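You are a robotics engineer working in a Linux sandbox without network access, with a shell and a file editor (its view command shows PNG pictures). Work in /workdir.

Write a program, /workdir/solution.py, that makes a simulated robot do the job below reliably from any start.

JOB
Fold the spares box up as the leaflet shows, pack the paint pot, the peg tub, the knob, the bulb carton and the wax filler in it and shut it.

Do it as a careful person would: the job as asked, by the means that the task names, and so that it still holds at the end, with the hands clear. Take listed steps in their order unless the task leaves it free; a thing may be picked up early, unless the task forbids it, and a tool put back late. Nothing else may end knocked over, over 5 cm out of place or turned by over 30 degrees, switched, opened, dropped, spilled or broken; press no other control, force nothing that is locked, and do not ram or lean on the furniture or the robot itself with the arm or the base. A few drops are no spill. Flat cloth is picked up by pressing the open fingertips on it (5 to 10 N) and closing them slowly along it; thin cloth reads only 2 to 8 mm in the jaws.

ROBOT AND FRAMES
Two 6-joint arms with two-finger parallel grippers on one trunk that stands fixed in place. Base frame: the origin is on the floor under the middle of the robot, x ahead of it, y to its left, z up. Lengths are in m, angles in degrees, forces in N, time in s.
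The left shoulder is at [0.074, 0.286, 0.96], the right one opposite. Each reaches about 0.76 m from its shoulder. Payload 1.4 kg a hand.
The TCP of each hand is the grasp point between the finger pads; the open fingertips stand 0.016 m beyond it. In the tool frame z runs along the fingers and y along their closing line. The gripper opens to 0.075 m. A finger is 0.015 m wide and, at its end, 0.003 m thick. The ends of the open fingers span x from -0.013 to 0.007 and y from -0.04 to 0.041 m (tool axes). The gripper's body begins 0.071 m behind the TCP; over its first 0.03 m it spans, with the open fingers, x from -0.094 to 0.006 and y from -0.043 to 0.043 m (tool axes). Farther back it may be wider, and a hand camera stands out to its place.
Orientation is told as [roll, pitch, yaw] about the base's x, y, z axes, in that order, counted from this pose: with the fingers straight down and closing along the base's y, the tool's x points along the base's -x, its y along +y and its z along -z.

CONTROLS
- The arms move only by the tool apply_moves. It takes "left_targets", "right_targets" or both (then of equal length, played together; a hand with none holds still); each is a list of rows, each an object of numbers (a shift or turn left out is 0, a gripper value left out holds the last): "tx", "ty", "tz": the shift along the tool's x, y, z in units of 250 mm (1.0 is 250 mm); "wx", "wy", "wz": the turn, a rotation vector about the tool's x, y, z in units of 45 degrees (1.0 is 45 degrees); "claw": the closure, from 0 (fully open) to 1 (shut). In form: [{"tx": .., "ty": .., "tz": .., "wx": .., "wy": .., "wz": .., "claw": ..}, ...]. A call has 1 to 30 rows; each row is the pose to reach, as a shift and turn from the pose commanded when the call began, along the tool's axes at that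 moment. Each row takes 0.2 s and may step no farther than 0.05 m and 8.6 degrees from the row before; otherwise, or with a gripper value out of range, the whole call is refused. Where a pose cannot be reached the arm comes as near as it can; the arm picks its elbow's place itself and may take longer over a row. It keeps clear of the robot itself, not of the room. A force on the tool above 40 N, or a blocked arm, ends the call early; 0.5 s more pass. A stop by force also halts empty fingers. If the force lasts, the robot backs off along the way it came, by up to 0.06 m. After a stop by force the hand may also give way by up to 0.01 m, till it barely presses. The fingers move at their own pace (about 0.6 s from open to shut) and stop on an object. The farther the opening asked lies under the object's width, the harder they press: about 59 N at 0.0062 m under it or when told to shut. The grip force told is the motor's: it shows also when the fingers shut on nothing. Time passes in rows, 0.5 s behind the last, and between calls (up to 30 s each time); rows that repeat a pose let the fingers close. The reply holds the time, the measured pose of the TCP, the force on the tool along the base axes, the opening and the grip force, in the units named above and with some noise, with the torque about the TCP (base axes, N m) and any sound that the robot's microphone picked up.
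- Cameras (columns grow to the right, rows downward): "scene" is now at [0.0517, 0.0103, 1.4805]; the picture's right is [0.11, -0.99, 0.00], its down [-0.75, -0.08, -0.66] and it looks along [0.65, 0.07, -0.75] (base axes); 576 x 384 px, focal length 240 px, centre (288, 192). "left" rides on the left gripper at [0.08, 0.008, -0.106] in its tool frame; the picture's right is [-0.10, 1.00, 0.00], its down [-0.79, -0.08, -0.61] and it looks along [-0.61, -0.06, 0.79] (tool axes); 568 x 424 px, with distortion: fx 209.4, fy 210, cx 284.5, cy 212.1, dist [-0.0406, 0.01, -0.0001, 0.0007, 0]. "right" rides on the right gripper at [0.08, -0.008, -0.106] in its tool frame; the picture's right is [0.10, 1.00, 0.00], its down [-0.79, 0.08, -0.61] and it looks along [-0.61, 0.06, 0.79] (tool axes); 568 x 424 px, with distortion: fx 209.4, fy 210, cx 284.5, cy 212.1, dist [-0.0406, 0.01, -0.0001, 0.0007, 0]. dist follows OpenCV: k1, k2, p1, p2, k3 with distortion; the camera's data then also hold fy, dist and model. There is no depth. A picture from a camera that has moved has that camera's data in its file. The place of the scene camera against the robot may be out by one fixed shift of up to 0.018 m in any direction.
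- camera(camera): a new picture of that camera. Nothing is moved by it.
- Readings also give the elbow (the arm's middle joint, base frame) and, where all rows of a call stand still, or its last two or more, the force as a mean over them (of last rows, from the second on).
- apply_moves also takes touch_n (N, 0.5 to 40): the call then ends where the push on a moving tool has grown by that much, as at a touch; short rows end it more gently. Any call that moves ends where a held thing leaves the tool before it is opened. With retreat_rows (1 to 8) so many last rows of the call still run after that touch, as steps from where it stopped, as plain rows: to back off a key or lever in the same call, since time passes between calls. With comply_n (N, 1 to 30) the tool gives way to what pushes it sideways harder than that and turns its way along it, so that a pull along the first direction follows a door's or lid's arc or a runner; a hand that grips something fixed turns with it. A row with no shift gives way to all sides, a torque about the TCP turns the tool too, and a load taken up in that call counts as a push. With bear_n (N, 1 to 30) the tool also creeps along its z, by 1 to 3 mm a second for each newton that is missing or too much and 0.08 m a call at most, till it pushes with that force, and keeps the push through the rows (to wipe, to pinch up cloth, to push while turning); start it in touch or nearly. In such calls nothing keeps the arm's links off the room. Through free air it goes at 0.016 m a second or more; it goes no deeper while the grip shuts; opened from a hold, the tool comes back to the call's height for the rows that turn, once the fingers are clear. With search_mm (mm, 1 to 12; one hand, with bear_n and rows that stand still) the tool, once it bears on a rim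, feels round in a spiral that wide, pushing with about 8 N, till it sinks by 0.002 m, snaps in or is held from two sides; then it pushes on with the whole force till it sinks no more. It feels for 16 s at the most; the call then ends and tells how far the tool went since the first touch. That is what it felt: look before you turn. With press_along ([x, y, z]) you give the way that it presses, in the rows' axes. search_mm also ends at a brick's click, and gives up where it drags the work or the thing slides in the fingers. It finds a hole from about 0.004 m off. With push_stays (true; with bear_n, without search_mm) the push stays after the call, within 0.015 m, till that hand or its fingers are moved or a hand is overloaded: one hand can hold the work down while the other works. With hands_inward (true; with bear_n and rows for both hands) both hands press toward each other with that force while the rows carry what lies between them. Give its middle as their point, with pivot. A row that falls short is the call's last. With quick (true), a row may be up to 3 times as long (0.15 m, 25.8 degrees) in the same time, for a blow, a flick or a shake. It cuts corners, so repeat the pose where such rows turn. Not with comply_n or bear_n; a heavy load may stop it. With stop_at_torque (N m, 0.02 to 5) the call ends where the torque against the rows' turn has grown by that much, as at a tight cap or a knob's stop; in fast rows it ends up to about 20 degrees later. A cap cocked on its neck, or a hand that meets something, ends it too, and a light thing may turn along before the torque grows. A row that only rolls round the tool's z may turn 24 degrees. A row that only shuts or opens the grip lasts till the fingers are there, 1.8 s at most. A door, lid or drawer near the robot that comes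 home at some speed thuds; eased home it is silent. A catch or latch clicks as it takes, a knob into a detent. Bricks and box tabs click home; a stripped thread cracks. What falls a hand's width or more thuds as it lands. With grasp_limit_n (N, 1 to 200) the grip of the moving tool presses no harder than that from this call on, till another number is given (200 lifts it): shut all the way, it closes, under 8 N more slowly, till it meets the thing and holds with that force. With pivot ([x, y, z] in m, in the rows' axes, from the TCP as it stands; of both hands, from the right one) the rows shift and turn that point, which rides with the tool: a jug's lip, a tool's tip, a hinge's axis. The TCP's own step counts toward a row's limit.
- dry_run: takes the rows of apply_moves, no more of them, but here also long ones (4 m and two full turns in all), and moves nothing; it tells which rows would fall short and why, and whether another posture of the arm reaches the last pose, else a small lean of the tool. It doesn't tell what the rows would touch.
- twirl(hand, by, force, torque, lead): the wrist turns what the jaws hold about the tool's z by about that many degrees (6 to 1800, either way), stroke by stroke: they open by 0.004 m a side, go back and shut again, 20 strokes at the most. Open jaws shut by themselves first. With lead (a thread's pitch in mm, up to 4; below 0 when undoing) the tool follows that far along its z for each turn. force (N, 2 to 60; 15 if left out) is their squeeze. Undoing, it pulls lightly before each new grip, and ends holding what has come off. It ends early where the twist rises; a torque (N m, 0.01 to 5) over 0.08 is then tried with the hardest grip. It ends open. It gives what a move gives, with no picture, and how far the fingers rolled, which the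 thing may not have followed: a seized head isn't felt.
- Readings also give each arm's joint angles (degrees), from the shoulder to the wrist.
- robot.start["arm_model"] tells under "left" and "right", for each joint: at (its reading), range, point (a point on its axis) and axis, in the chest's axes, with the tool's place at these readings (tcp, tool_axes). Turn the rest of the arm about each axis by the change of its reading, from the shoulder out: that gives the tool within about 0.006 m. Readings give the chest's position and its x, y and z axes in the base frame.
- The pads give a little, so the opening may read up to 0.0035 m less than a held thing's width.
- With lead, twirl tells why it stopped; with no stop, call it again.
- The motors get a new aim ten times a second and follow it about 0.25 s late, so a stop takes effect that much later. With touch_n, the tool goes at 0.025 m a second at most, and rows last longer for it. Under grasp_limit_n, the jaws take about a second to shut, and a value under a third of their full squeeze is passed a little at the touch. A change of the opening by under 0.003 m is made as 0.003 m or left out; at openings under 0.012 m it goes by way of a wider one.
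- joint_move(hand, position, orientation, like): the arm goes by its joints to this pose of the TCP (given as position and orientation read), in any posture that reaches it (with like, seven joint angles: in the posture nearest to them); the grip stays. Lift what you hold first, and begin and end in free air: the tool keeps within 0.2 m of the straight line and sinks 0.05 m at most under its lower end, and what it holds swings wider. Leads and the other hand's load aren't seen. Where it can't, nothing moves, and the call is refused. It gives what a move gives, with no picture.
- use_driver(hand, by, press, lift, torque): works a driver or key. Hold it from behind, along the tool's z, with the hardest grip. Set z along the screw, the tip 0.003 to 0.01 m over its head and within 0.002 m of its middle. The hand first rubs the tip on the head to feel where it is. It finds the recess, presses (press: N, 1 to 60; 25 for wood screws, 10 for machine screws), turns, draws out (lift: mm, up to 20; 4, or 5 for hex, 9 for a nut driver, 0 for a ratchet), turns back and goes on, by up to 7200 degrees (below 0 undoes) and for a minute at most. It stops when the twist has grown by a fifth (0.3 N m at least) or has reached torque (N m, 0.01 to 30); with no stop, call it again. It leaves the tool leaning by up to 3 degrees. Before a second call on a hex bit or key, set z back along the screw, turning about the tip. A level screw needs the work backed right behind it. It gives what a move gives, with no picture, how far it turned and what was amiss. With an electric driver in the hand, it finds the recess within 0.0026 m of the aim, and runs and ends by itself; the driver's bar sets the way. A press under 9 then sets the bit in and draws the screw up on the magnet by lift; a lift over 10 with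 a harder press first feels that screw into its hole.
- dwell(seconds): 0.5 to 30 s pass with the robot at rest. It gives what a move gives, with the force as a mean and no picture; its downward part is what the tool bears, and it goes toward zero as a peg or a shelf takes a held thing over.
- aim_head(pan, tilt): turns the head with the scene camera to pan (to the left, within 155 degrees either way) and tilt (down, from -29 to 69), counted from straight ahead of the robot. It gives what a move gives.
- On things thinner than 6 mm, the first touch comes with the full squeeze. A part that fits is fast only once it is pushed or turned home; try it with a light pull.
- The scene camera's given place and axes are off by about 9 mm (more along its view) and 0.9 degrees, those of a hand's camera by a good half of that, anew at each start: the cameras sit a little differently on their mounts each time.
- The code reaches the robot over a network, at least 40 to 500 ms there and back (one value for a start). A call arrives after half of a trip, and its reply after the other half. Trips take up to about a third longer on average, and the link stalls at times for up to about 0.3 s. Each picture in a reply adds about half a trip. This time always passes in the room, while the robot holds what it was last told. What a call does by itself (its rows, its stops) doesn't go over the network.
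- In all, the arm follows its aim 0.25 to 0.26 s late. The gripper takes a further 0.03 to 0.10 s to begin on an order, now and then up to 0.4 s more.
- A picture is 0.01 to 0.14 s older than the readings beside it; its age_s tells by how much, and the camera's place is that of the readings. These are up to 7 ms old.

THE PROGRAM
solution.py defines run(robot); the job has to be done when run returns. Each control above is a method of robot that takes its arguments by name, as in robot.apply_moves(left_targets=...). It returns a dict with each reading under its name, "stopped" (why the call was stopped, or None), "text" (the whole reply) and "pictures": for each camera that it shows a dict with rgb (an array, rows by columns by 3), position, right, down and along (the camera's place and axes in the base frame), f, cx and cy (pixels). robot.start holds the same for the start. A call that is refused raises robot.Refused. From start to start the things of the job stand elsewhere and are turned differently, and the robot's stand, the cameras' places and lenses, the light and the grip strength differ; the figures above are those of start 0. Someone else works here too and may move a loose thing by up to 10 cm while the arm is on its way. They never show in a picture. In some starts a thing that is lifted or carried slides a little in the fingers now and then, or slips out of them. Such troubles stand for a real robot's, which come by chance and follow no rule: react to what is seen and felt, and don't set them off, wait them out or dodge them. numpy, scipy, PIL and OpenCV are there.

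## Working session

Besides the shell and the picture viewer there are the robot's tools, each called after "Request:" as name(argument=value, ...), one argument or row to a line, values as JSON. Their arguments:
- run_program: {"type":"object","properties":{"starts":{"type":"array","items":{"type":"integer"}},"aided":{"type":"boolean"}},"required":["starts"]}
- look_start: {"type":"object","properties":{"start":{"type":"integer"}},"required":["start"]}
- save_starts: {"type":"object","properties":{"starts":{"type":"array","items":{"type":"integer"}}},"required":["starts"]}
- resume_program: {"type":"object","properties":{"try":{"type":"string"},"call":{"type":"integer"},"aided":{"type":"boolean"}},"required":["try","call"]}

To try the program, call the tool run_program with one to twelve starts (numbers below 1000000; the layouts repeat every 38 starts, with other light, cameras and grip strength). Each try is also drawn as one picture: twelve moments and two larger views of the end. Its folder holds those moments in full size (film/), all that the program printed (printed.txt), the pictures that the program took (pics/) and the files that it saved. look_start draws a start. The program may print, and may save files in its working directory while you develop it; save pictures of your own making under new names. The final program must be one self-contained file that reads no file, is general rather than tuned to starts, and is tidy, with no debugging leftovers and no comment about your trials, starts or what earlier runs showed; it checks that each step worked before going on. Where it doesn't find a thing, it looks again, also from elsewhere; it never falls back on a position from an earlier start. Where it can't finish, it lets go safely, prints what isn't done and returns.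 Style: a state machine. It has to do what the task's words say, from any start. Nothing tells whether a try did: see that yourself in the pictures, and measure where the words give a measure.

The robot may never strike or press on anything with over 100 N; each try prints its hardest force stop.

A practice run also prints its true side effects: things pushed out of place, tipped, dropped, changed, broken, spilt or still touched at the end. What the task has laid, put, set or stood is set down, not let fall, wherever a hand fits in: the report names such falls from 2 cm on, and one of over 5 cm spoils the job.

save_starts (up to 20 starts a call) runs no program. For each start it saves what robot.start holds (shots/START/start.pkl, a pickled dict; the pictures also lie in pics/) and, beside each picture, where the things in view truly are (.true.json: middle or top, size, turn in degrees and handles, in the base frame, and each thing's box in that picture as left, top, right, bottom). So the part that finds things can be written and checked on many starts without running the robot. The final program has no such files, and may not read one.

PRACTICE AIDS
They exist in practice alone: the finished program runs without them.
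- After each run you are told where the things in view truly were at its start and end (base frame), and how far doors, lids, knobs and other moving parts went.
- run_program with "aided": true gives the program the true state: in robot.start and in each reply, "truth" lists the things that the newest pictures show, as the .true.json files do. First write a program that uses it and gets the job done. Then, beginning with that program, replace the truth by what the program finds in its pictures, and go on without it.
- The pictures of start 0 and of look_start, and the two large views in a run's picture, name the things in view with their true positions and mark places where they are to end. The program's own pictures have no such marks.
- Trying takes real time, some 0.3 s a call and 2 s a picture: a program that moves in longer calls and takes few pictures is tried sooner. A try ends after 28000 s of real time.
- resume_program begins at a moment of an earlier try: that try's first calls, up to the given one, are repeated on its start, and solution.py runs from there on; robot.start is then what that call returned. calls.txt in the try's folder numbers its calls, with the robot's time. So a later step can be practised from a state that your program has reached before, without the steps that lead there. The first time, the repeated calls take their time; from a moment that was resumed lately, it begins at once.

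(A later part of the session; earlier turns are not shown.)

```bash
cd /workdir; wc -l src/*.py; cat src/4_rig.py
```

```text
   276 src/1_geometry.py
   146 src/2_box.py
   385 src/3_vision.py
   113 src/3b_spares.py
   242 src/4_rig.py
   317 src/5_plan.py
   131 src/5b_packplan.py
   450 src/6_folds.py
   232 src/7_performer.py
   128 src/8_packer.py
   242 src/9_job.py
  2662 total
# ---------------------------------------------------------------------------------------------
# The robot: moves and pictures in the work frame
# ---------------------------------------------------------------------------------------------

ROW_TURN = 7.5
HEAD_PANS, HEAD_TILT = (0, 25, -25), 62
OPEN_TIPS = np.array([[0.005, -0.0395, -0.001], [0.005, 0.0395, -0.001]])


def told_pose(data):
    """The pose that a picture's own data give for its camera."""
    pose = shift(*np.subtract(data['position'], TABLE_GUESS * Z))
    axes = np.array([data['right'], data['down'], data['along']]).T
    pose[:3, :3] = Rotation.from_matrix(axes).as_matrix()
    return pose


def between(start, end, fraction):
    change = vector_from(inv(start) @ end)
    return start @ pose_from(change * fraction)


def rows_needed(start, end, step):
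    change = vector_from(inv(start) @ end)
    return max(1, int(np.ceil(max(norm(change[:3]) / step, np.degrees(norm(change[3:])) / ROW_TURN))))


class Rig:
    """Moves the hands to where they should truly be, and takes pictures with true poses."""

    def __init__(self, robot):
        self.robot = robot
        self.reading = robot.start
        self.arms = {side: Arm(side) for side in (LEFT, RIGHT)}
        self.commanded = {side: self.read_pose(side) for side in self.arms}
        self.camera_seats = {side: inv(self.read_pose(side)) @ told_pose(robot.start['pictures'][arm.name])
                             for side, arm in self.arms.items()}
        self.scene_error = np.eye(4)
        self.colours = {}
        self.sounds = ''

    def note(self, reply):
        self.reading = reply
        self.sounds += reply['text'].partition('heard:')[2].partition('\n')[0]

    def read_pose(self, side):
        name = self.arms[side].name
        attitude = np.eye(4)
        attitude[:3, :3] = Rotation.from_euler('xyz', self.reading[f'{name}_orientation'], True).as_matrix()
        place = np.subtract(self.reading[f'{name}_position'], TABLE_GUESS * Z)
        return shift(*place) @ attitude @ DOWN @ TIP_FROM_TCP

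    def joints(self, side):
        return self.arms[side].solve(self.read_pose(side))[0]

    def pose(self, side):
        return self.arms[side].true_pose(self.joints(side))

    def aim(self, side):
        """Where the hand has been told to be; it lies beyond whatever the hand presses on."""
        arm = self.arms[side]
        return arm.true_pose(arm.solve(self.commanded[side])[0])

    def gap(self, side):
        return self.reading[f'{self.arms[side].name}_finger_gap']

    def grip_force(self, side):
        return self.reading[f'{self.arms[side].name}_grip_force']

    def grips(self, side):
        """Whether the jaws are shut on something."""
        return self.grip_force(side) > 3 and self.gap(side) > 0.001

    def upward_force(self, side):
        return self.reading[f'{self.arms[side].name}_contact_force'][2]

    def resync(self, side, share=1.0):
        """Take the measured pose for the commanded one, where that is no longer known."""
        self.commanded[side] = between(self.commanded[side], self.read_pose(side), share)

    def rows(self, side, poses, gap):
        origin, rows = inv(self.commanded[side] @ inv(TIP_FROM_TCP)), []
        for pose in poses:
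            change = vector_from(origin @ pose @ inv(TIP_FROM_TCP)) / np.repeat([0.25, np.pi / 4], 3)
            rows.append(dict(zip(('tx', 'ty', 'tz', 'wx', 'wy', 'wz'), change.tolist())))
            if gap is not None:
                rows[-1]['claw'] = float(np.clip(1 - gap / FULL_GAP, 0, 1))
        return rows

    def send(self, paths, gap=None, **options):
        """Play poses, given as readings, by one hand or both. Returns why they were stopped."""
        for first in range(0, max(map(len, paths.values())), 30):
            parts = {side: poses[first:first + 30] for side, poses in paths.items()}
            targets = {f'{SIDE_NAME[side]}_targets': self.rows(side, poses, gap)
                       for side, poses in parts.items()}
            try:
                self.note(self.robot.apply_moves(**targets, **options))
            except self.robot.Refused as refusal:
                raise Setback(f'a move was refused: {refusal}') from None
            stopped = self.reading['stopped']
            self.commanded |= {side: poses[-1] for side, poses in parts.items()}
            for side, name in SIDE_NAME.items():
                if (f'{name} hand out of reach' in self.reading['text']
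                        or stopped and (side in parts or f'{name} hand' in stopped)):
                    self.resync(side)
            shortfalls = re.findall(r'short by ([\d.]+) m', self.reading['text'])
            if stopped or any(float(shortfall) > 0.012 for shortfall in shortfalls):
                return stopped or 'out of reach'
        return None

    def move(self, side, poses, gap=None, step=0.02):
        """Move the fingertips through these poses along straight lines."""
        self.move_together({side: poses}, gap, step)

    def move_together(self, paths, gap=None, step=0.02):
        dense = {side: [self.aim(side)] for side in paths}
        for poses in zip(*paths.values()):
            legs = [(rows, rows[-1], pose) for rows, pose in zip(dense.values(), poses)]
            count = max(rows_needed(start, end, step) for _, start, end in legs)
            for rows, start, end in legs:
                rows += [between(start, end, (k + 1) / count) for k in range(count)]
        for side, rows in dense.items():
            arm = self.arms[side]
            dense[side] = arm.links(np.array([arm.nearest_joints(row) for row in rows[1:]]))[-1]
        stopped = self.send(dense, gap)
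        if stopped and not self.false_alarm(stopped, gap):
            raise Setback(f'a move was stopped: {stopped}')
        if stopped:
            nearest = norm(np.array(paths[side]) - self.pose(side), axis=(1, 2)).argmin()
            self.move_together({side: poses[nearest:] for side, poses in paths.items()}, gap, step)

    def false_alarm(self, stopped, gap):
        """Whether the robot has taken card that yields between the jaws for a lost load."""
        side = LEFT if 'left hand' in stopped else RIGHT
        on_card = self.grips(side) and self.gap(side) < 0.013
        return 'held thing' in stopped and (gap is not None or on_card)

    def swing(self, side, route, gap=None):
        """Move through a list of joint angles, evenly in the joints."""
        arm, dense = self.arms[side], []
        for start, end in zip([arm.solve(self.commanded[side])[0]] + route[:-1], route):
            fine = arm.links(np.linspace(start, end, 11))[-1]
            changes = np.array([vector_from(change) for change in inv(fine[:-1]) @ fine[1:]])
            count = 10 * max(norm(changes[:, :3], axis=1).max() / 0.04,
                             np.degrees(norm(changes[:, 3:], axis=1).max()) / ROW_TURN)
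            dense += list(np.linspace(start, end, int(count) + 2)[1:])
        stopped = self.send({side: arm.links(np.array(dense + dense[-1:]))[-1]}, gap)
        if stopped:
            raise Setback(f'the {arm.name} arm was stopped: {stopped}')
        self.resync(side, 0.3)

    def jaws(self, side, gap, force=200):
        self.send({side: [self.commanded[side]]}, gap, grasp_limit_n=force)
        return self.gap(side)

    def wait(self, seconds):
        self.note(self.robot.dwell(seconds=seconds))

    def aim_head(self, pan):
        self.note(self.robot.aim_head(pan=pan, tilt=HEAD_TILT))

    def camera_pose(self, side, joints):
        arm = self.arms[side]
        return arm.true_pose(joints) @ self.camera_seats[side] @ arm.mount

    def picture(self, side=None):
        """A picture from a hand's camera, or from the scene camera."""
        name = self.arms[side].name if side else 'scene'
        data = self.robot.camera(camera=name)['pictures'][name]
        if side:
            joints = self.arms[side].solve(told_pose(data) @ inv(self.camera_seats[side]))[0]
            picture = Picture(data, self.camera_pose(side, joints), joints)
            for way in (1, -1):
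                finger = (FINGER_HULL + Y * self.gap(side) / 2) * [1, way, 1]
                picture.fingers |= picture.silhouette(carry(self.arms[side].true_pose(joints), finger))
        else:
            picture = Picture(data, told_pose(data) @ self.scene_error)
        return picture.set_colours(self.colours[side]) if side in self.colours else picture


# ---------------------------------------------------------------------------------------------
# Calibration: the flat blank serves as the target
# ---------------------------------------------------------------------------------------------

FIXED_CREASES = [1e-3] * (len(BLANK.names) - 1)


def sight_blank(picture, blank):
    """The camera's pose as the flat blank shows it, and a weight matrix for it; or None."""
    told = picture.pose
    for x, y in itertools.product((0, 0.035, -0.035), repeat=2):
        picture.pose = shift(x, y) @ told
        picture.set_colours(picture.card_colours(blank))
        _, poses, information = fit_box(blank, [picture], np.r_[1e-6, 1e-6, 1e-4, FIXED_CREASES],
                                        [(0.03, 0.08)], (0.04, 0.04, 0.03, 0.02, 0.01, 0.005, 0.003, 0.003))
        found, expected = agreement(blank, [picture], poses).sum(1)
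        if found > max(70, 0.8 * expected):
            spread = inv(information[-6:, -6:]) + np.diag(np.repeat([0.0006, 0.002], 3) ** 2)
            return poses[0], np.linalg.cholesky(inv(spread)).T
    picture.pose = told
    return None


def fingertip_pixels(pictures):
    """Where a hand's open fingertips show: they alone stay dark in all of its pictures."""
    brightness = np.percentile([picture.rgb.mean(2) for picture in pictures], 80, axis=0)
    column, row = np.int32(pictures[0].centre) - [0, 62]
    tips = []
    for left in (column - 95, column):
        patch = cv2.resize(brightness[row:row + 100, left:left + 95].astype(np.float32), None,
                           fx=4, fy=4, interpolation=cv2.INTER_CUBIC)
        dark = patch < (np.percentile(patch[-120:], 10) + np.median(patch[:200])) / 2
        rows, columns = np.nonzero(largest_part(dark))
        end = rows < rows.min() + 10
        tips.append([left + (columns[end].mean() + 0.5) / 4 - 0.5, row + rows.min() / 4 - 0.5])
    return np.array(tips)


def calibrate(rig, sightings, fingertips):
    """Set the arms' errors from sightings (side, picture, pose, weights) and fingertip pixels."""
    def misfit(x):
        stand = pose_from(np.r_[x[:3] * 0.02, 0, 0, x[3] * 0.02])
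        misfits = [x]
        for (side, arm), errors in zip(rig.arms.items(), x[4:].reshape(2, -1)):
            arm.set_errors(ERROR_MEAN + ERROR_SPREAD * errors, stand)
            own = [sighting[1:] for sighting in sightings if sighting[0] == side]
            if not own:
                continue
            pictures, seen, weights = zip(*own)
            seen, told = np.array(seen), rig.camera_pose(side, np.array([p.joints for p in pictures]))
            turns = Rotation.from_matrix(seen[:, :3, :3] @ inv(told[:, :3, :3])).as_rotvec()
            misfits.append(np.einsum('nij,nj->ni', weights, np.c_[(seen - told)[:, :3, 3], turns]).ravel())
            if side in fingertips:
                pixels = pictures[0].project(OPEN_TIPS, rig.camera_seats[side] @ arm.mount)
                misfits.append((pixels - fingertips[side]).ravel() / 0.7)
        return np.concatenate(misfits)

    best = least_squares(misfit, np.zeros(4 + 2 * len(ERROR_MEAN)), loss='soft_l1', f_scale=3,
                         ftol=1e-4).x
    return misfit(best)[len(best):]
```

```bash
cd /workdir; cat src/6_folds.py
```

```text
# ---------------------------------------------------------------------------------------------
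# The folds. Each is written in the box frame; `do` is a Rehearsal or the Performer.
#
# A fresh crease is stiff and springs flat again unless it is bent past about 30 degrees. After
# that it is soft, and comes back to about two thirds of the fold: so all folds go well past square.
# ---------------------------------------------------------------------------------------------

PIN_Y = SIDE_Y + 0.012
SET_TIME = 7  # seconds for which a fold is held
ONE_CARD, DOUBLE_WALL = (0.001, 0.006), (0.005, 0.013)  # what the jaws read on them

# The flaps that are folded by gripping and twisting: the way up, how far, and a frame on the crease.
Flap = collections.namedtuple('Flap', 'side over crease')
FLAPS = {'left side': Flap(LEFT, 137, shift(0, SIDE_Y, CARD / 2)),
         'right side': Flap(RIGHT, 137, shift(0, -SIDE_Y, CARD / 2)),
         'left lid wing': Flap(LEFT, 148, shift(0.19, WING_Y, CARD / 2)),
         'right lid wing': Flap(RIGHT, 148, shift(0.19, -WING_Y, CARD / 2)),
         'lid flap': Flap(LEFT, 120, shift(FLAP_X, 0, CARD / 2) @ turn(Z, -90))}


def flap_grip(name, angle, pitch, along=0.0):
    """Fingers on both faces of a flap that stands at this angle."""
    side, _, crease = FLAPS[name]
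    return crease @ turn(X, side * angle) @ shift(along, side * 0.019) @ leaning(side, 90, pitch)


def wall_grip(side, angle, pitch):
    return flap_grip(f'{SIDE_NAME[side]} side', angle, pitch)


def between_ears(pitch):
    """Where on a side wall the wedge-shaped fingers are as far from one ear as from the other."""
    return 0.0007 * (pitch - 20)


def front_grip(side, lean, along=0.035):
    """Fingers on both faces of the finished front wall."""
    return shift(-0.0735, side * along, 0.022) @ leaning(side, lean, 0, -90 * side)


def wall_holds(box):
    """For each wall that stands, grips on it and what the jaws should read."""
    styles = [(pitch, along + between_ears(pitch)) for along in (0, -0.027, 0.027) for pitch in (15, 0, 30, -20)]
    holds = [([flap_grip(name, box.angles[name], *style) for style in styles], ONE_CARD)
             for name in ('left side', 'right side') if box.angles[name] > 60]
    if box.is_locked('inner wall'):
        holds.append(([front_grip(side, lean, 0.0) for lean in (0, 20, -20) for side in SIDE_NAME],
                      DOUBLE_WALL))
    return holds


def tipping_hold(side, wall, slant):
    """A grip on the front wall or on this hand's side wall, and what the jaws should read."""
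    if wall == 'front':
        return front_grip(side, slant), DOUBLE_WALL
    return shift(x=0.036 + between_ears(slant)) @ wall_grip(side, 89, slant), ONE_CARD


def nosed_up(angle):
    """The box tipped on its front edge, so that the lid leaves the table."""
    return turn(Y, -angle, (-0.078, 0, 0))


def take(do, side, pose, gap, reads):
    """Come down over a wall, check on the way that the box still lies there, and grip it."""
    do.reach(side, backed(pose, 0.055), gap)
    do.look(side)
    do.move(side, [pose], gap)
    do.grip(side, reads)


def take_side_wall(do, side, pitch):
    take(do, side, wall_grip(side, do.angle(f'{SIDE_NAME[side]} side'), pitch), 0.04, ONE_CARD)


def let_go(do, side, pose, gap=0.025):
    do.jaws(side, gap)
    do.move(side, [backed(pose, 0.055)])
    do.leave(side)


def pin_pose(side, y, pitch):
    return shift(0, y, CARD) @ leaning(side, 20, pitch)


def pin(do, side, pose, force):
    """Hold the card down with closed fingers."""
    do.reach(side, backed(pose, 0.06), 0.0)
    do.look(side)
    do.move(side, [raised(pose, 0.01)])
    do.press(side, pose, force)
    return pose


def unpin(do, side, pose):
    do.move(side, [pose], step=0.008)
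    do.move(side, [backed(pose, 0.07)])


def pad_on_edge(side, along, pitch, lean=6, twist=15):
    """Open jaws over one side of the flat blank, the outer finger's pad against its edge. The
    twist puts the pad's lower corner first, so that it does not ride up on the card."""
    return (shift(along, side * EDGE_Y) @ turn(Z, side * twist) @ turn(Y, -pitch) @ leaning(side, lean)
            @ shift(y=-side * FULL_GAP / 2))


def off_edge(side, hold, height):
    return shift(0, side * 0.013, height) @ hold


def meet_edge(do, side, hold, squeezes):
    """Draw a fingertip along the table up to the blank's edge, and press on that ever harder."""
    do.move(side, [off_edge(side, hold, 0.012)])
    do.press(side, off_edge(side, hold, 0), 2)
    for squeeze in squeezes:
        do.push(side, [hold], [[0, -side * squeeze, -2 - 0.25 * squeeze]], 0.008)


def start_side_by_edge(do, side, pin_pitch, pitch, along):
    """Pin one side and lift the blank by its other edge, till that side's crease has given."""
    def lift(angles, squeeze):
        cos, sin = cos_sin(angles)
        radius, raising = SIDE_Y + EDGE_Y, np.minimum(angles / 12, 2)
        poses = (shift(0, side * radius * (1 - cos), radius * sin)
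                 @ [pad_on_edge(-side, along, pitch + 0.5 * angle, 6 - 0.35 * angle) for angle in angles])
        forces = np.c_[0 * cos, side * (squeeze * cos + raising * sin), raising * cos - squeeze * sin]
        do.push(-side, list(poses), forces, 0.008)
        do.arrived(-side, poses[-1], 0.02)

    hold = pad_on_edge(-side, along, pitch)
    do.reach(-side, off_edge(-side, hold, 0.06), FULL_GAP)
    pinned = pin(do, side, pin_pose(side, side * PIN_Y, pin_pitch), 18)
    meet_edge(do, -side, hold, (3, 6, 9))
    lift(span(4, 12), 9)
    lift(span(20, 52), 8)
    do.wait(SET_TIME)
    lift(span(40, 2), 6)
    do.move(-side, [off_edge(-side, hold, 0.01), off_edge(-side, hold, 0.06)])
    unpin(do, side, pinned)


def start_side_by_wall(do, side, pin_pitch, pitch, along):
    """Pin one side and lift the blank by the opposite wall, till that side's crease has given."""
    def lifted(angle):
        return (turn(X, -side * angle, (0, side * SIDE_Y, CARD / 2)) @ shift(along)
                @ wall_grip(-side, 85 - 0.7 * angle, pitch))

    take(do, -side, shift(along) @ wall_grip(-side, do.angle(f'{SIDE_NAME[-side]} side'), pitch), 0.04, ONE_CARD)
    pinned = pin(do, side, pin_pose(side, side * PIN_Y, pin_pitch), 18)
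    do.move(-side, [lifted(angle) for angle in span(0, 60)])
    do.wait(SET_TIME)
    do.move(-side, [lifted(angle) for angle in span(60, 0)])
    let_go(do, -side, lifted(0))
    unpin(do, side, pinned)


def scoop_pose(name, lean, pitch, gap, out, height, along=0.0):
    """Open jaws aslant before a flap, the lower fingertip so far out from the crease."""
    side, _, crease = FLAPS[name]
    pose = crease @ shift(along, side * out, height - CARD / 2) @ leaning(side, lean, pitch)
    return pose @ shift(y=np.sign(pose[2, 1]) * gap / 2)


def twist_up(do, side, name, grip, first, top):
    """Fold a gripped flap right over, which presses the rest of the box on the table."""
    last = min(88, 0.69 * top)
    do.move(side, [grip(angle) for angle in span(first, top)])
    do.wait(SET_TIME)
    do.move(side, [grip(angle) for angle in span(top, last)])
    do.expect({name: 0.69 * top - 15})
    do.jaws(side, 0.025)
    do.move(side, [raised(grip(last), 0.055)])


def fold_further(do, name, side, pitch):
    """Take a flap that stands already, but not upright enough, and fold it right over."""
    grip, first = partial(flap_grip, name, pitch=pitch), np.clip(do.angle(name) + 10, 55, 90)
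    take(do, side, grip(first), 0.05, ONE_CARD)
    twist_up(do, side, name, grip, first, FLAPS[name].over)


def fold_side(do, side, pitch, along, helper_pitch, helper_along):
    name = f'{SIDE_NAME[side]} side'
    scoop = partial(scoop_pose, name, 42, pitch, 0.03, along=along)
    grip = partial(flap_grip, name, pitch=pitch, along=along)
    if do.angle(name) < 6.5:
        by_wall = do.angle(f'{SIDE_NAME[-side]} side') > 50
        start = start_side_by_wall if by_wall else start_side_by_edge
        start(do, side, min(pitch - 5, 20), helper_pitch, helper_along)
        do.expect({name: 13})
        if by_wall:  # the box can be slid by that wall, so the rest may be done elsewhere
            return
    do.reach(side, scoop(0.062, 0.05), 0.03)
    pinned = pin(do, -side, shift(helper_along) @ pin_pose(-side, 0.0, min(helper_pitch + 5, 35)), 10)
    do.look(side)
    do.move(side, [scoop(0.06, 0.014)])
    floor = do.table_offset(side, scoop(0.06, 0.003)) + 0.003
    skim = np.interp(do.angle(name), (8, 18), (0.002, 0.006))
    floor += do.skim(side, [scoop(out, floor + skim) for out in (0.06, 0.059, 0.054, 0.049, 0.044, 0.038)])
    path = ((0.028, 0.009), (0.02, 0.022), (0.012, 0.034), (0.006, 0.02))
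    do.move(side, [scoop(out, floor + height) for out, height in path], step=0.008)
    do.move(side, [grip(48)])
    do.grip(side, ONE_CARD)
    unpin(do, -side, pinned)
    do.leave(-side)
    twist_up(do, side, name, grip, 48, FLAPS[name].over)


def fold_ear(do, side, end, pitch, helper_pitch):
    """Twist an ear in while the other hand holds the opposite wall. The jaws start askew to it."""
    name, wall = f'{SIDE_NAME[side]} {end} ear', f'{SIDE_NAME[side]} side'
    way = -1 if end == 'front' else 1

    def grip(wall_angle, angle, jaw_angle):
        panel = Box(np.eye(4), {wall: wall_angle, name: angle}).frame(name)
        askew_by = turn(Y, -way * (jaw_angle - angle))
        return (panel @ shift(way * (EAR_X + 0.022), side * 0.13, CARD / 2) @ askew_by
                @ turn(X, -90 * side) @ turn(Z, 90 - 90 * way) @ leaning(side, 0, pitch))

    take_side_wall(do, -side, helper_pitch)
    first = do.angle(name)
    jaws = max(45, first)
    do.reach(side, backed(grip(do.angle(wall), first, jaws), 0.05), 0.07)
    do.look(side)
    do.move(side, [grip(do.angle(wall), first, jaws)])
    do.move(side, [grip(77, first + (jaws - first) / 3, jaws)], 0.0)
    do.grip(side, ONE_CARD)
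    do.move(side, [grip(76, angle, angle) for angle in span(jaws, 140)])
    do.wait(SET_TIME)
    do.move(side, [grip(76, angle, angle) for angle in span(140, 85)])
    do.expect({name: 80})
    let_go(do, side, grip(76, 85, 85))
    let_go(do, -side, wall_grip(-side, do.angle(f'{SIDE_NAME[-side]} side'), helper_pitch))


def raise_front_wall(do, side, slide, pitch):
    """Stand the box on its nose: the table then folds the front wall up."""
    def tipped(angle):
        nose = shift(slide * angle / 85, 0, -0.004 * min(1, angle / 10))
        wall = upright + (89 - upright) * min(1, angle / 20)
        return nose @ turn(Y, -angle, (-WALL_X, 0, CARD / 2)) @ shift(x=0.01) @ wall_grip(side, wall, pitch)

    upright = do.angle(f'{SIDE_NAME[side]} side')
    take(do, side, tipped(0), 0.04, ONE_CARD)
    do.move(side, [tipped(angle) for angle in span(0, 85)])
    do.wait(SET_TIME)
    do.move(side, [tipped(angle) for angle in span(85, 0)])
    do.expect({'front wall': 40})
    let_go(do, side, tipped(0))


def at_flap(side, lean, x, z, gap=0.05, y=0.06, pitch=0):
    """Jaws that close along the box's x, with the inner fingertip at this place."""
    pose = shift(x, side * y, z) @ leaning(side, lean, pitch, -90 * side)
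    return pose @ shift(y=-np.sign(pose[0, 1]) * gap / 2)


def meet_straight_flap(do, side, tip):
    """Stand the front flap up with the back of a finger. Returns the way on over the ears."""
    def behind_edge(angle):
        cos, sin = cos_sin(angle)
        return -WALL_X - 0.1 * cos - 0.004, 0.1 * sin - 0.013

    def over_wall(angle):
        cos, sin = cos_sin(angle)
        return -0.0735 + 0.036 * sin, 0.05 + 0.036 * cos

    path = [behind_edge(angle) for angle in span(np.clip(do.box.raised_front(), 30, 60), 90, 12)]
    x, z = path[0]
    do.reach(side, tip(x - 0.018, z + 0.05, 0), 0.0)
    do.move(side, [tip(*at, 0) for at in [(x - 0.018, z)] + path], step=0.012)
    do.move(side, [tip(*over_wall(0))], 0.05, step=0.008)
    return [tip(*over_wall(angle)) for angle in span(-15, 132, 3)]


def meet_bent_flap(do, side, tip):
    """The same for a flap that has been rolled before: the outer finger closes the wall."""
    do.reach(side, tip(-0.125, 0.11, pitch=45), 0.05)
    do.move(side, [tip(-0.125, 0.065, pitch=45)])
    do.lever(side, [tip(x, 0.069, pitch=45) for x in span(-0.11, -0.043, 0.002)], 0.015, 6)
    return [tip(x, z, pitch=pitch)
            for x, z, pitch in np.linspace((-0.033, 0.069, 45), (-0.024, 0.026, 22), 22)]


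def roll_front_wall(do, side, lean, helper_pitch):
    """Roll the front flap over the ears and pinch it home. Both side walls are stood upright
    first, as a leaning one holds its ear so high that the flap would catch on it."""
    tip = partial(at_flap, side, lean)
    take_side_wall(do, -side, helper_pitch)
    do.move(-side, [wall_grip(-side, 90, helper_pitch)])
    do.reach(side, tip(-0.03, 0.08, 0, 0.15), 0.0)
    do.move(side, [tip(-0.03, 0.036, 0, y) for y in (0.15, 0.107, 0.107)], step=0.012)
    do.move(side, [tip(-0.03, z, 0, 0.14) for z in (0.04, 0.1)])
    meet_flap = meet_bent_flap if do.box.raised_front() > 85 else meet_straight_flap
    do.lever(side, meet_flap(do, side, tip), 0.01, 28)
    do.expect({'front wall': 90, 'wall top': 80, 'inner wall': 45})
    for gap in (0.03, 0.021):  # with the outer finger on the wall, the inner one cannot slip off
        do.jaws(side, gap)
        do.press(side, tip(gap - 0.078, 0.022, gap), 8)
    do.move(side, [tip(-0.058, 0.018, 0.021)], step=0.008)
    let_go(do, -side, wall_grip(-side, 90, helper_pitch))
    click_inner_wall(do, side, lean)


def click_inner_wall(do, side, lean):
    """Pinch the double wall, and let the pads creep down it: they drag the tabs into their slots."""
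    low = raised(front_grip(side, lean, 0.055), -0.007)
    do.grip(side, (DOUBLE_WALL[0], 0.03))
    for squeeze in (15, 12, 20, 20):
        do.jaws(side, 0.028)
        do.sink(side, low)
        if do.pinch(side, 0.0088):
            do.jaws(side, 0.0, squeeze)
            for force in span(squeeze, 1.65 * squeeze, 3.5):
                do.press(side, low, force)
                if do.heard('click') or do.tip(side)[2] < 0.005:
                    break
            do.move(side, [low], step=0.008)
        if do.heard('click'):
            break
    else:
        raise Setback('the tabs did not click home')
    do.expect(TRAY)
    let_go(do, side, low, 0.03)


def fold_lid_flap(do, name, pitch, holder, share):
    """One hand tips the box, so that the other gets a finger under a flap of the lid."""
    side = FLAPS[name].side
    scoop, grip = partial(scoop_pose, name, 45, pitch), partial(flap_grip, name, pitch=pitch)
    hold, reads = tipping_hold(-side, *holder)
    do.reach(side, scoop(FULL_GAP, 0.075, 0.06), FULL_GAP)
    take(do, -side, hold, 0.035, reads)
    do.look(side)
    do.move(side, [scoop(FULL_GAP, 0.075, 0.018)])
    do.move(-side, [nosed_up(8.5 if name == 'lid flap' else 11) @ hold])
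    do.move(side, [scoop(FULL_GAP, 0.018, 0.018)], step=0.012)
    do.move(-side, [hold])
    do.move(side, [scoop(0.03, out, 0.02) for out in (0.014, 0.006)], 0.03, step=0.008)
    do.move(side, [grip(45)])
    do.grip(side, ONE_CARD)
    let_go(do, -side, hold, 0.03)
    twist_up(do, side, name, grip, 45, 95 + share * (FLAPS[name].over - 95))


def behind_lid(side, angle, x, pitch, y=0.075, off=0.003, crease=0.0):
    """Closed fingers from one side at the outer face of the lid, raised in all by this angle."""
    crease = max(crease, angle - 90)
    lid = Box(np.eye(4), {'back wall': angle - crease, 'lid': crease}).frame('lid')
    tip = carry(lid, np.array([[x, side * y, -off]]))[0]
    return shift(*tip) @ leaning(side, 48, pitch - min(angle, 110) / 5)


def raise_back_wall(do, side, pitch, lean, along):
    """Tip the box, put closed fingers under the lid close to the back wall, and lever it up."""
    def rod(angle, **place):
        return behind_lid(side, angle, 0.165, pitch, **place)

    hold = front_grip(-side, lean, along)
    do.reach(side, raised(rod(0, y=0.15), 0.07), 0.0)
    take(do, -side, hold, 0.035, DOUBLE_WALL)
    do.look(side)
    do.move(-side, [nosed_up(9) @ hold])
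    do.move(side, [rod(0, y=0.15, off=-0.007), rod(0, y=0.085, off=-0.007)], step=0.012)
    do.move(-side, [raised(hold, -0.012)])
    do.lever(side, [rod(angle) for angle in span(6, 87, 2)], 0.015, 12)
    do.wait(SET_TIME)
    do.move(side, [rod(angle, off=0.01) for angle in span(80, 40, 20)] + [rod(35, y=0.17, off=0.02)])
    do.expect({'back wall': 42, 'lid': 2})
    let_go(do, -side, hold, 0.03)


def astride(side, point, gap, lean, pitch=20):
    """Jaws that close along the box's x, with the front fingertip at a point."""
    pose = shift(*point) @ leaning(side, lean, pitch, -90 * side)
    return pose @ shift(y=np.sign(pose[0, 1]) * gap / 2)


def push_lid(do, side, pitch, last):
    """Push the lid from behind till it has been raised by this angle. Returns the hand's pose."""
    def rod(angle, off=0.003):
        x, y = (np.interp(angle, (70, 115), ends) for ends in ((0.22, 0.225), (0.075, 0.035)))
        return behind_lid(side, angle, x, pitch, y, off, crease)

    first, crease = do.box.raised_lid(), do.angle('lid')
    do.move(side, [rod(first, 0.035)])
    do.lever(side, [rod(angle) for angle in span(min(first, last) - 8, last, 2)], 0.02, 8)
    return rod


def shut_lid(do, side, pitch, lean):
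    """Crease the lid while the other hand holds the box, bring it over, and tuck its flap in."""
    def beside_lid():
        return behind_lid(side, do.box.raised_lid(), 0.22, pitch, 0.15, 0.035, do.angle('lid'))

    if do.angle('lid') < 10:
        hold = front_grip(-side, 40, 0.06)
        do.reach(side, beside_lid(), 0.0)
        take(do, -side, hold, 0.035, DOUBLE_WALL)
        do.look(side)
        rod = push_lid(do, side, pitch, 127)
        do.wait(3)
        do.move(side, [rod(angle, 0.012) for angle in span(120, 60, 12)])
        do.expect({'back wall': 48, 'lid': 15})
        do.move(side, [beside_lid()])
        do.move(-side, [hold])
        let_go(do, -side, hold, 0.03)
    do.reach(side, beside_lid(), 0.0)
    stop = astride(-side, (-0.081, side * 0.03, 0.02), 0, lean, 40)
    do.reach(-side, shift(-0.02, 0, 0.04) @ stop, 0.0)
    do.look(-side)
    do.move(-side, [shift(-0.01) @ stop, stop], step=0.01)
    rod = push_lid(do, side, pitch, 153)
    do.expect({'back wall': 89, 'lid': 64})
    tuck_flap(do, side, lean, stop, rod(153, 0.04))


def tuck_flap(do, side, lean, stop, clear):
    """One finger keeps the lid down and the other bends the flap in behind the front wall, while
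    the other hand backs the box up. The flap's spring then holds the lid shut."""
    def jaws_at(x, z, gap=0.038):
        return astride(-side, (x, -side * 0.01, z), gap, lean)

    backing = astride(side, (0.089, side * 0.01, 0.025), 0, 25, 0)
    do.move(-side, [shift(-0.035) @ stop, jaws_at(-0.125, 0.14), jaws_at(-0.075, 0.145)], 0.038)
    do.look(-side)
    do.move(-side, [jaws_at(-0.072, 0.115), jaws_at(-0.073, 0.088)], step=0.01)
    do.move(side, [clear, shift(0.025, 0, 0.07) @ backing, shift(0.02) @ backing])
    do.move(side, [backing], step=0.008)
    do.steer(-side, [jaws_at(*at) for at in ((-0.065, 0.085), (-0.057, 0.081), (-0.057, 0.071),
                                             (-0.058, 0.061), (-0.059, 0.053))], 0.012)
    do.move(-side, [jaws_at(-0.075, 0.055), jaws_at(-0.09, 0.052)], step=0.008)
    do.press(-side, jaws_at(-0.09, 0.037), 5)
    do.wait(SET_TIME)
    do.expect(SHUT)
    do.move(side, [shift(0.02) @ backing, shift(0.025, 0, 0.07) @ backing])
    do.move(-side, [jaws_at(-0.09, 0.04), jaws_at(-0.095, 0.11)], step=0.01)


def press_lid(do, side, pitch, lean):
    """Press a lid whose flap is in all the way down."""
    pose = shift(-0.05, side * 0.01, 0.048) @ leaning(side, lean, pitch)
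    do.reach(side, raised(pose, 0.07), 0.0)
    do.look(side)
    do.press(side, pose, 6)
    do.wait(SET_TIME)
    do.expect(SHUT)
    do.move(side, [pose, raised(pose, 0.07)], step=0.01)
```

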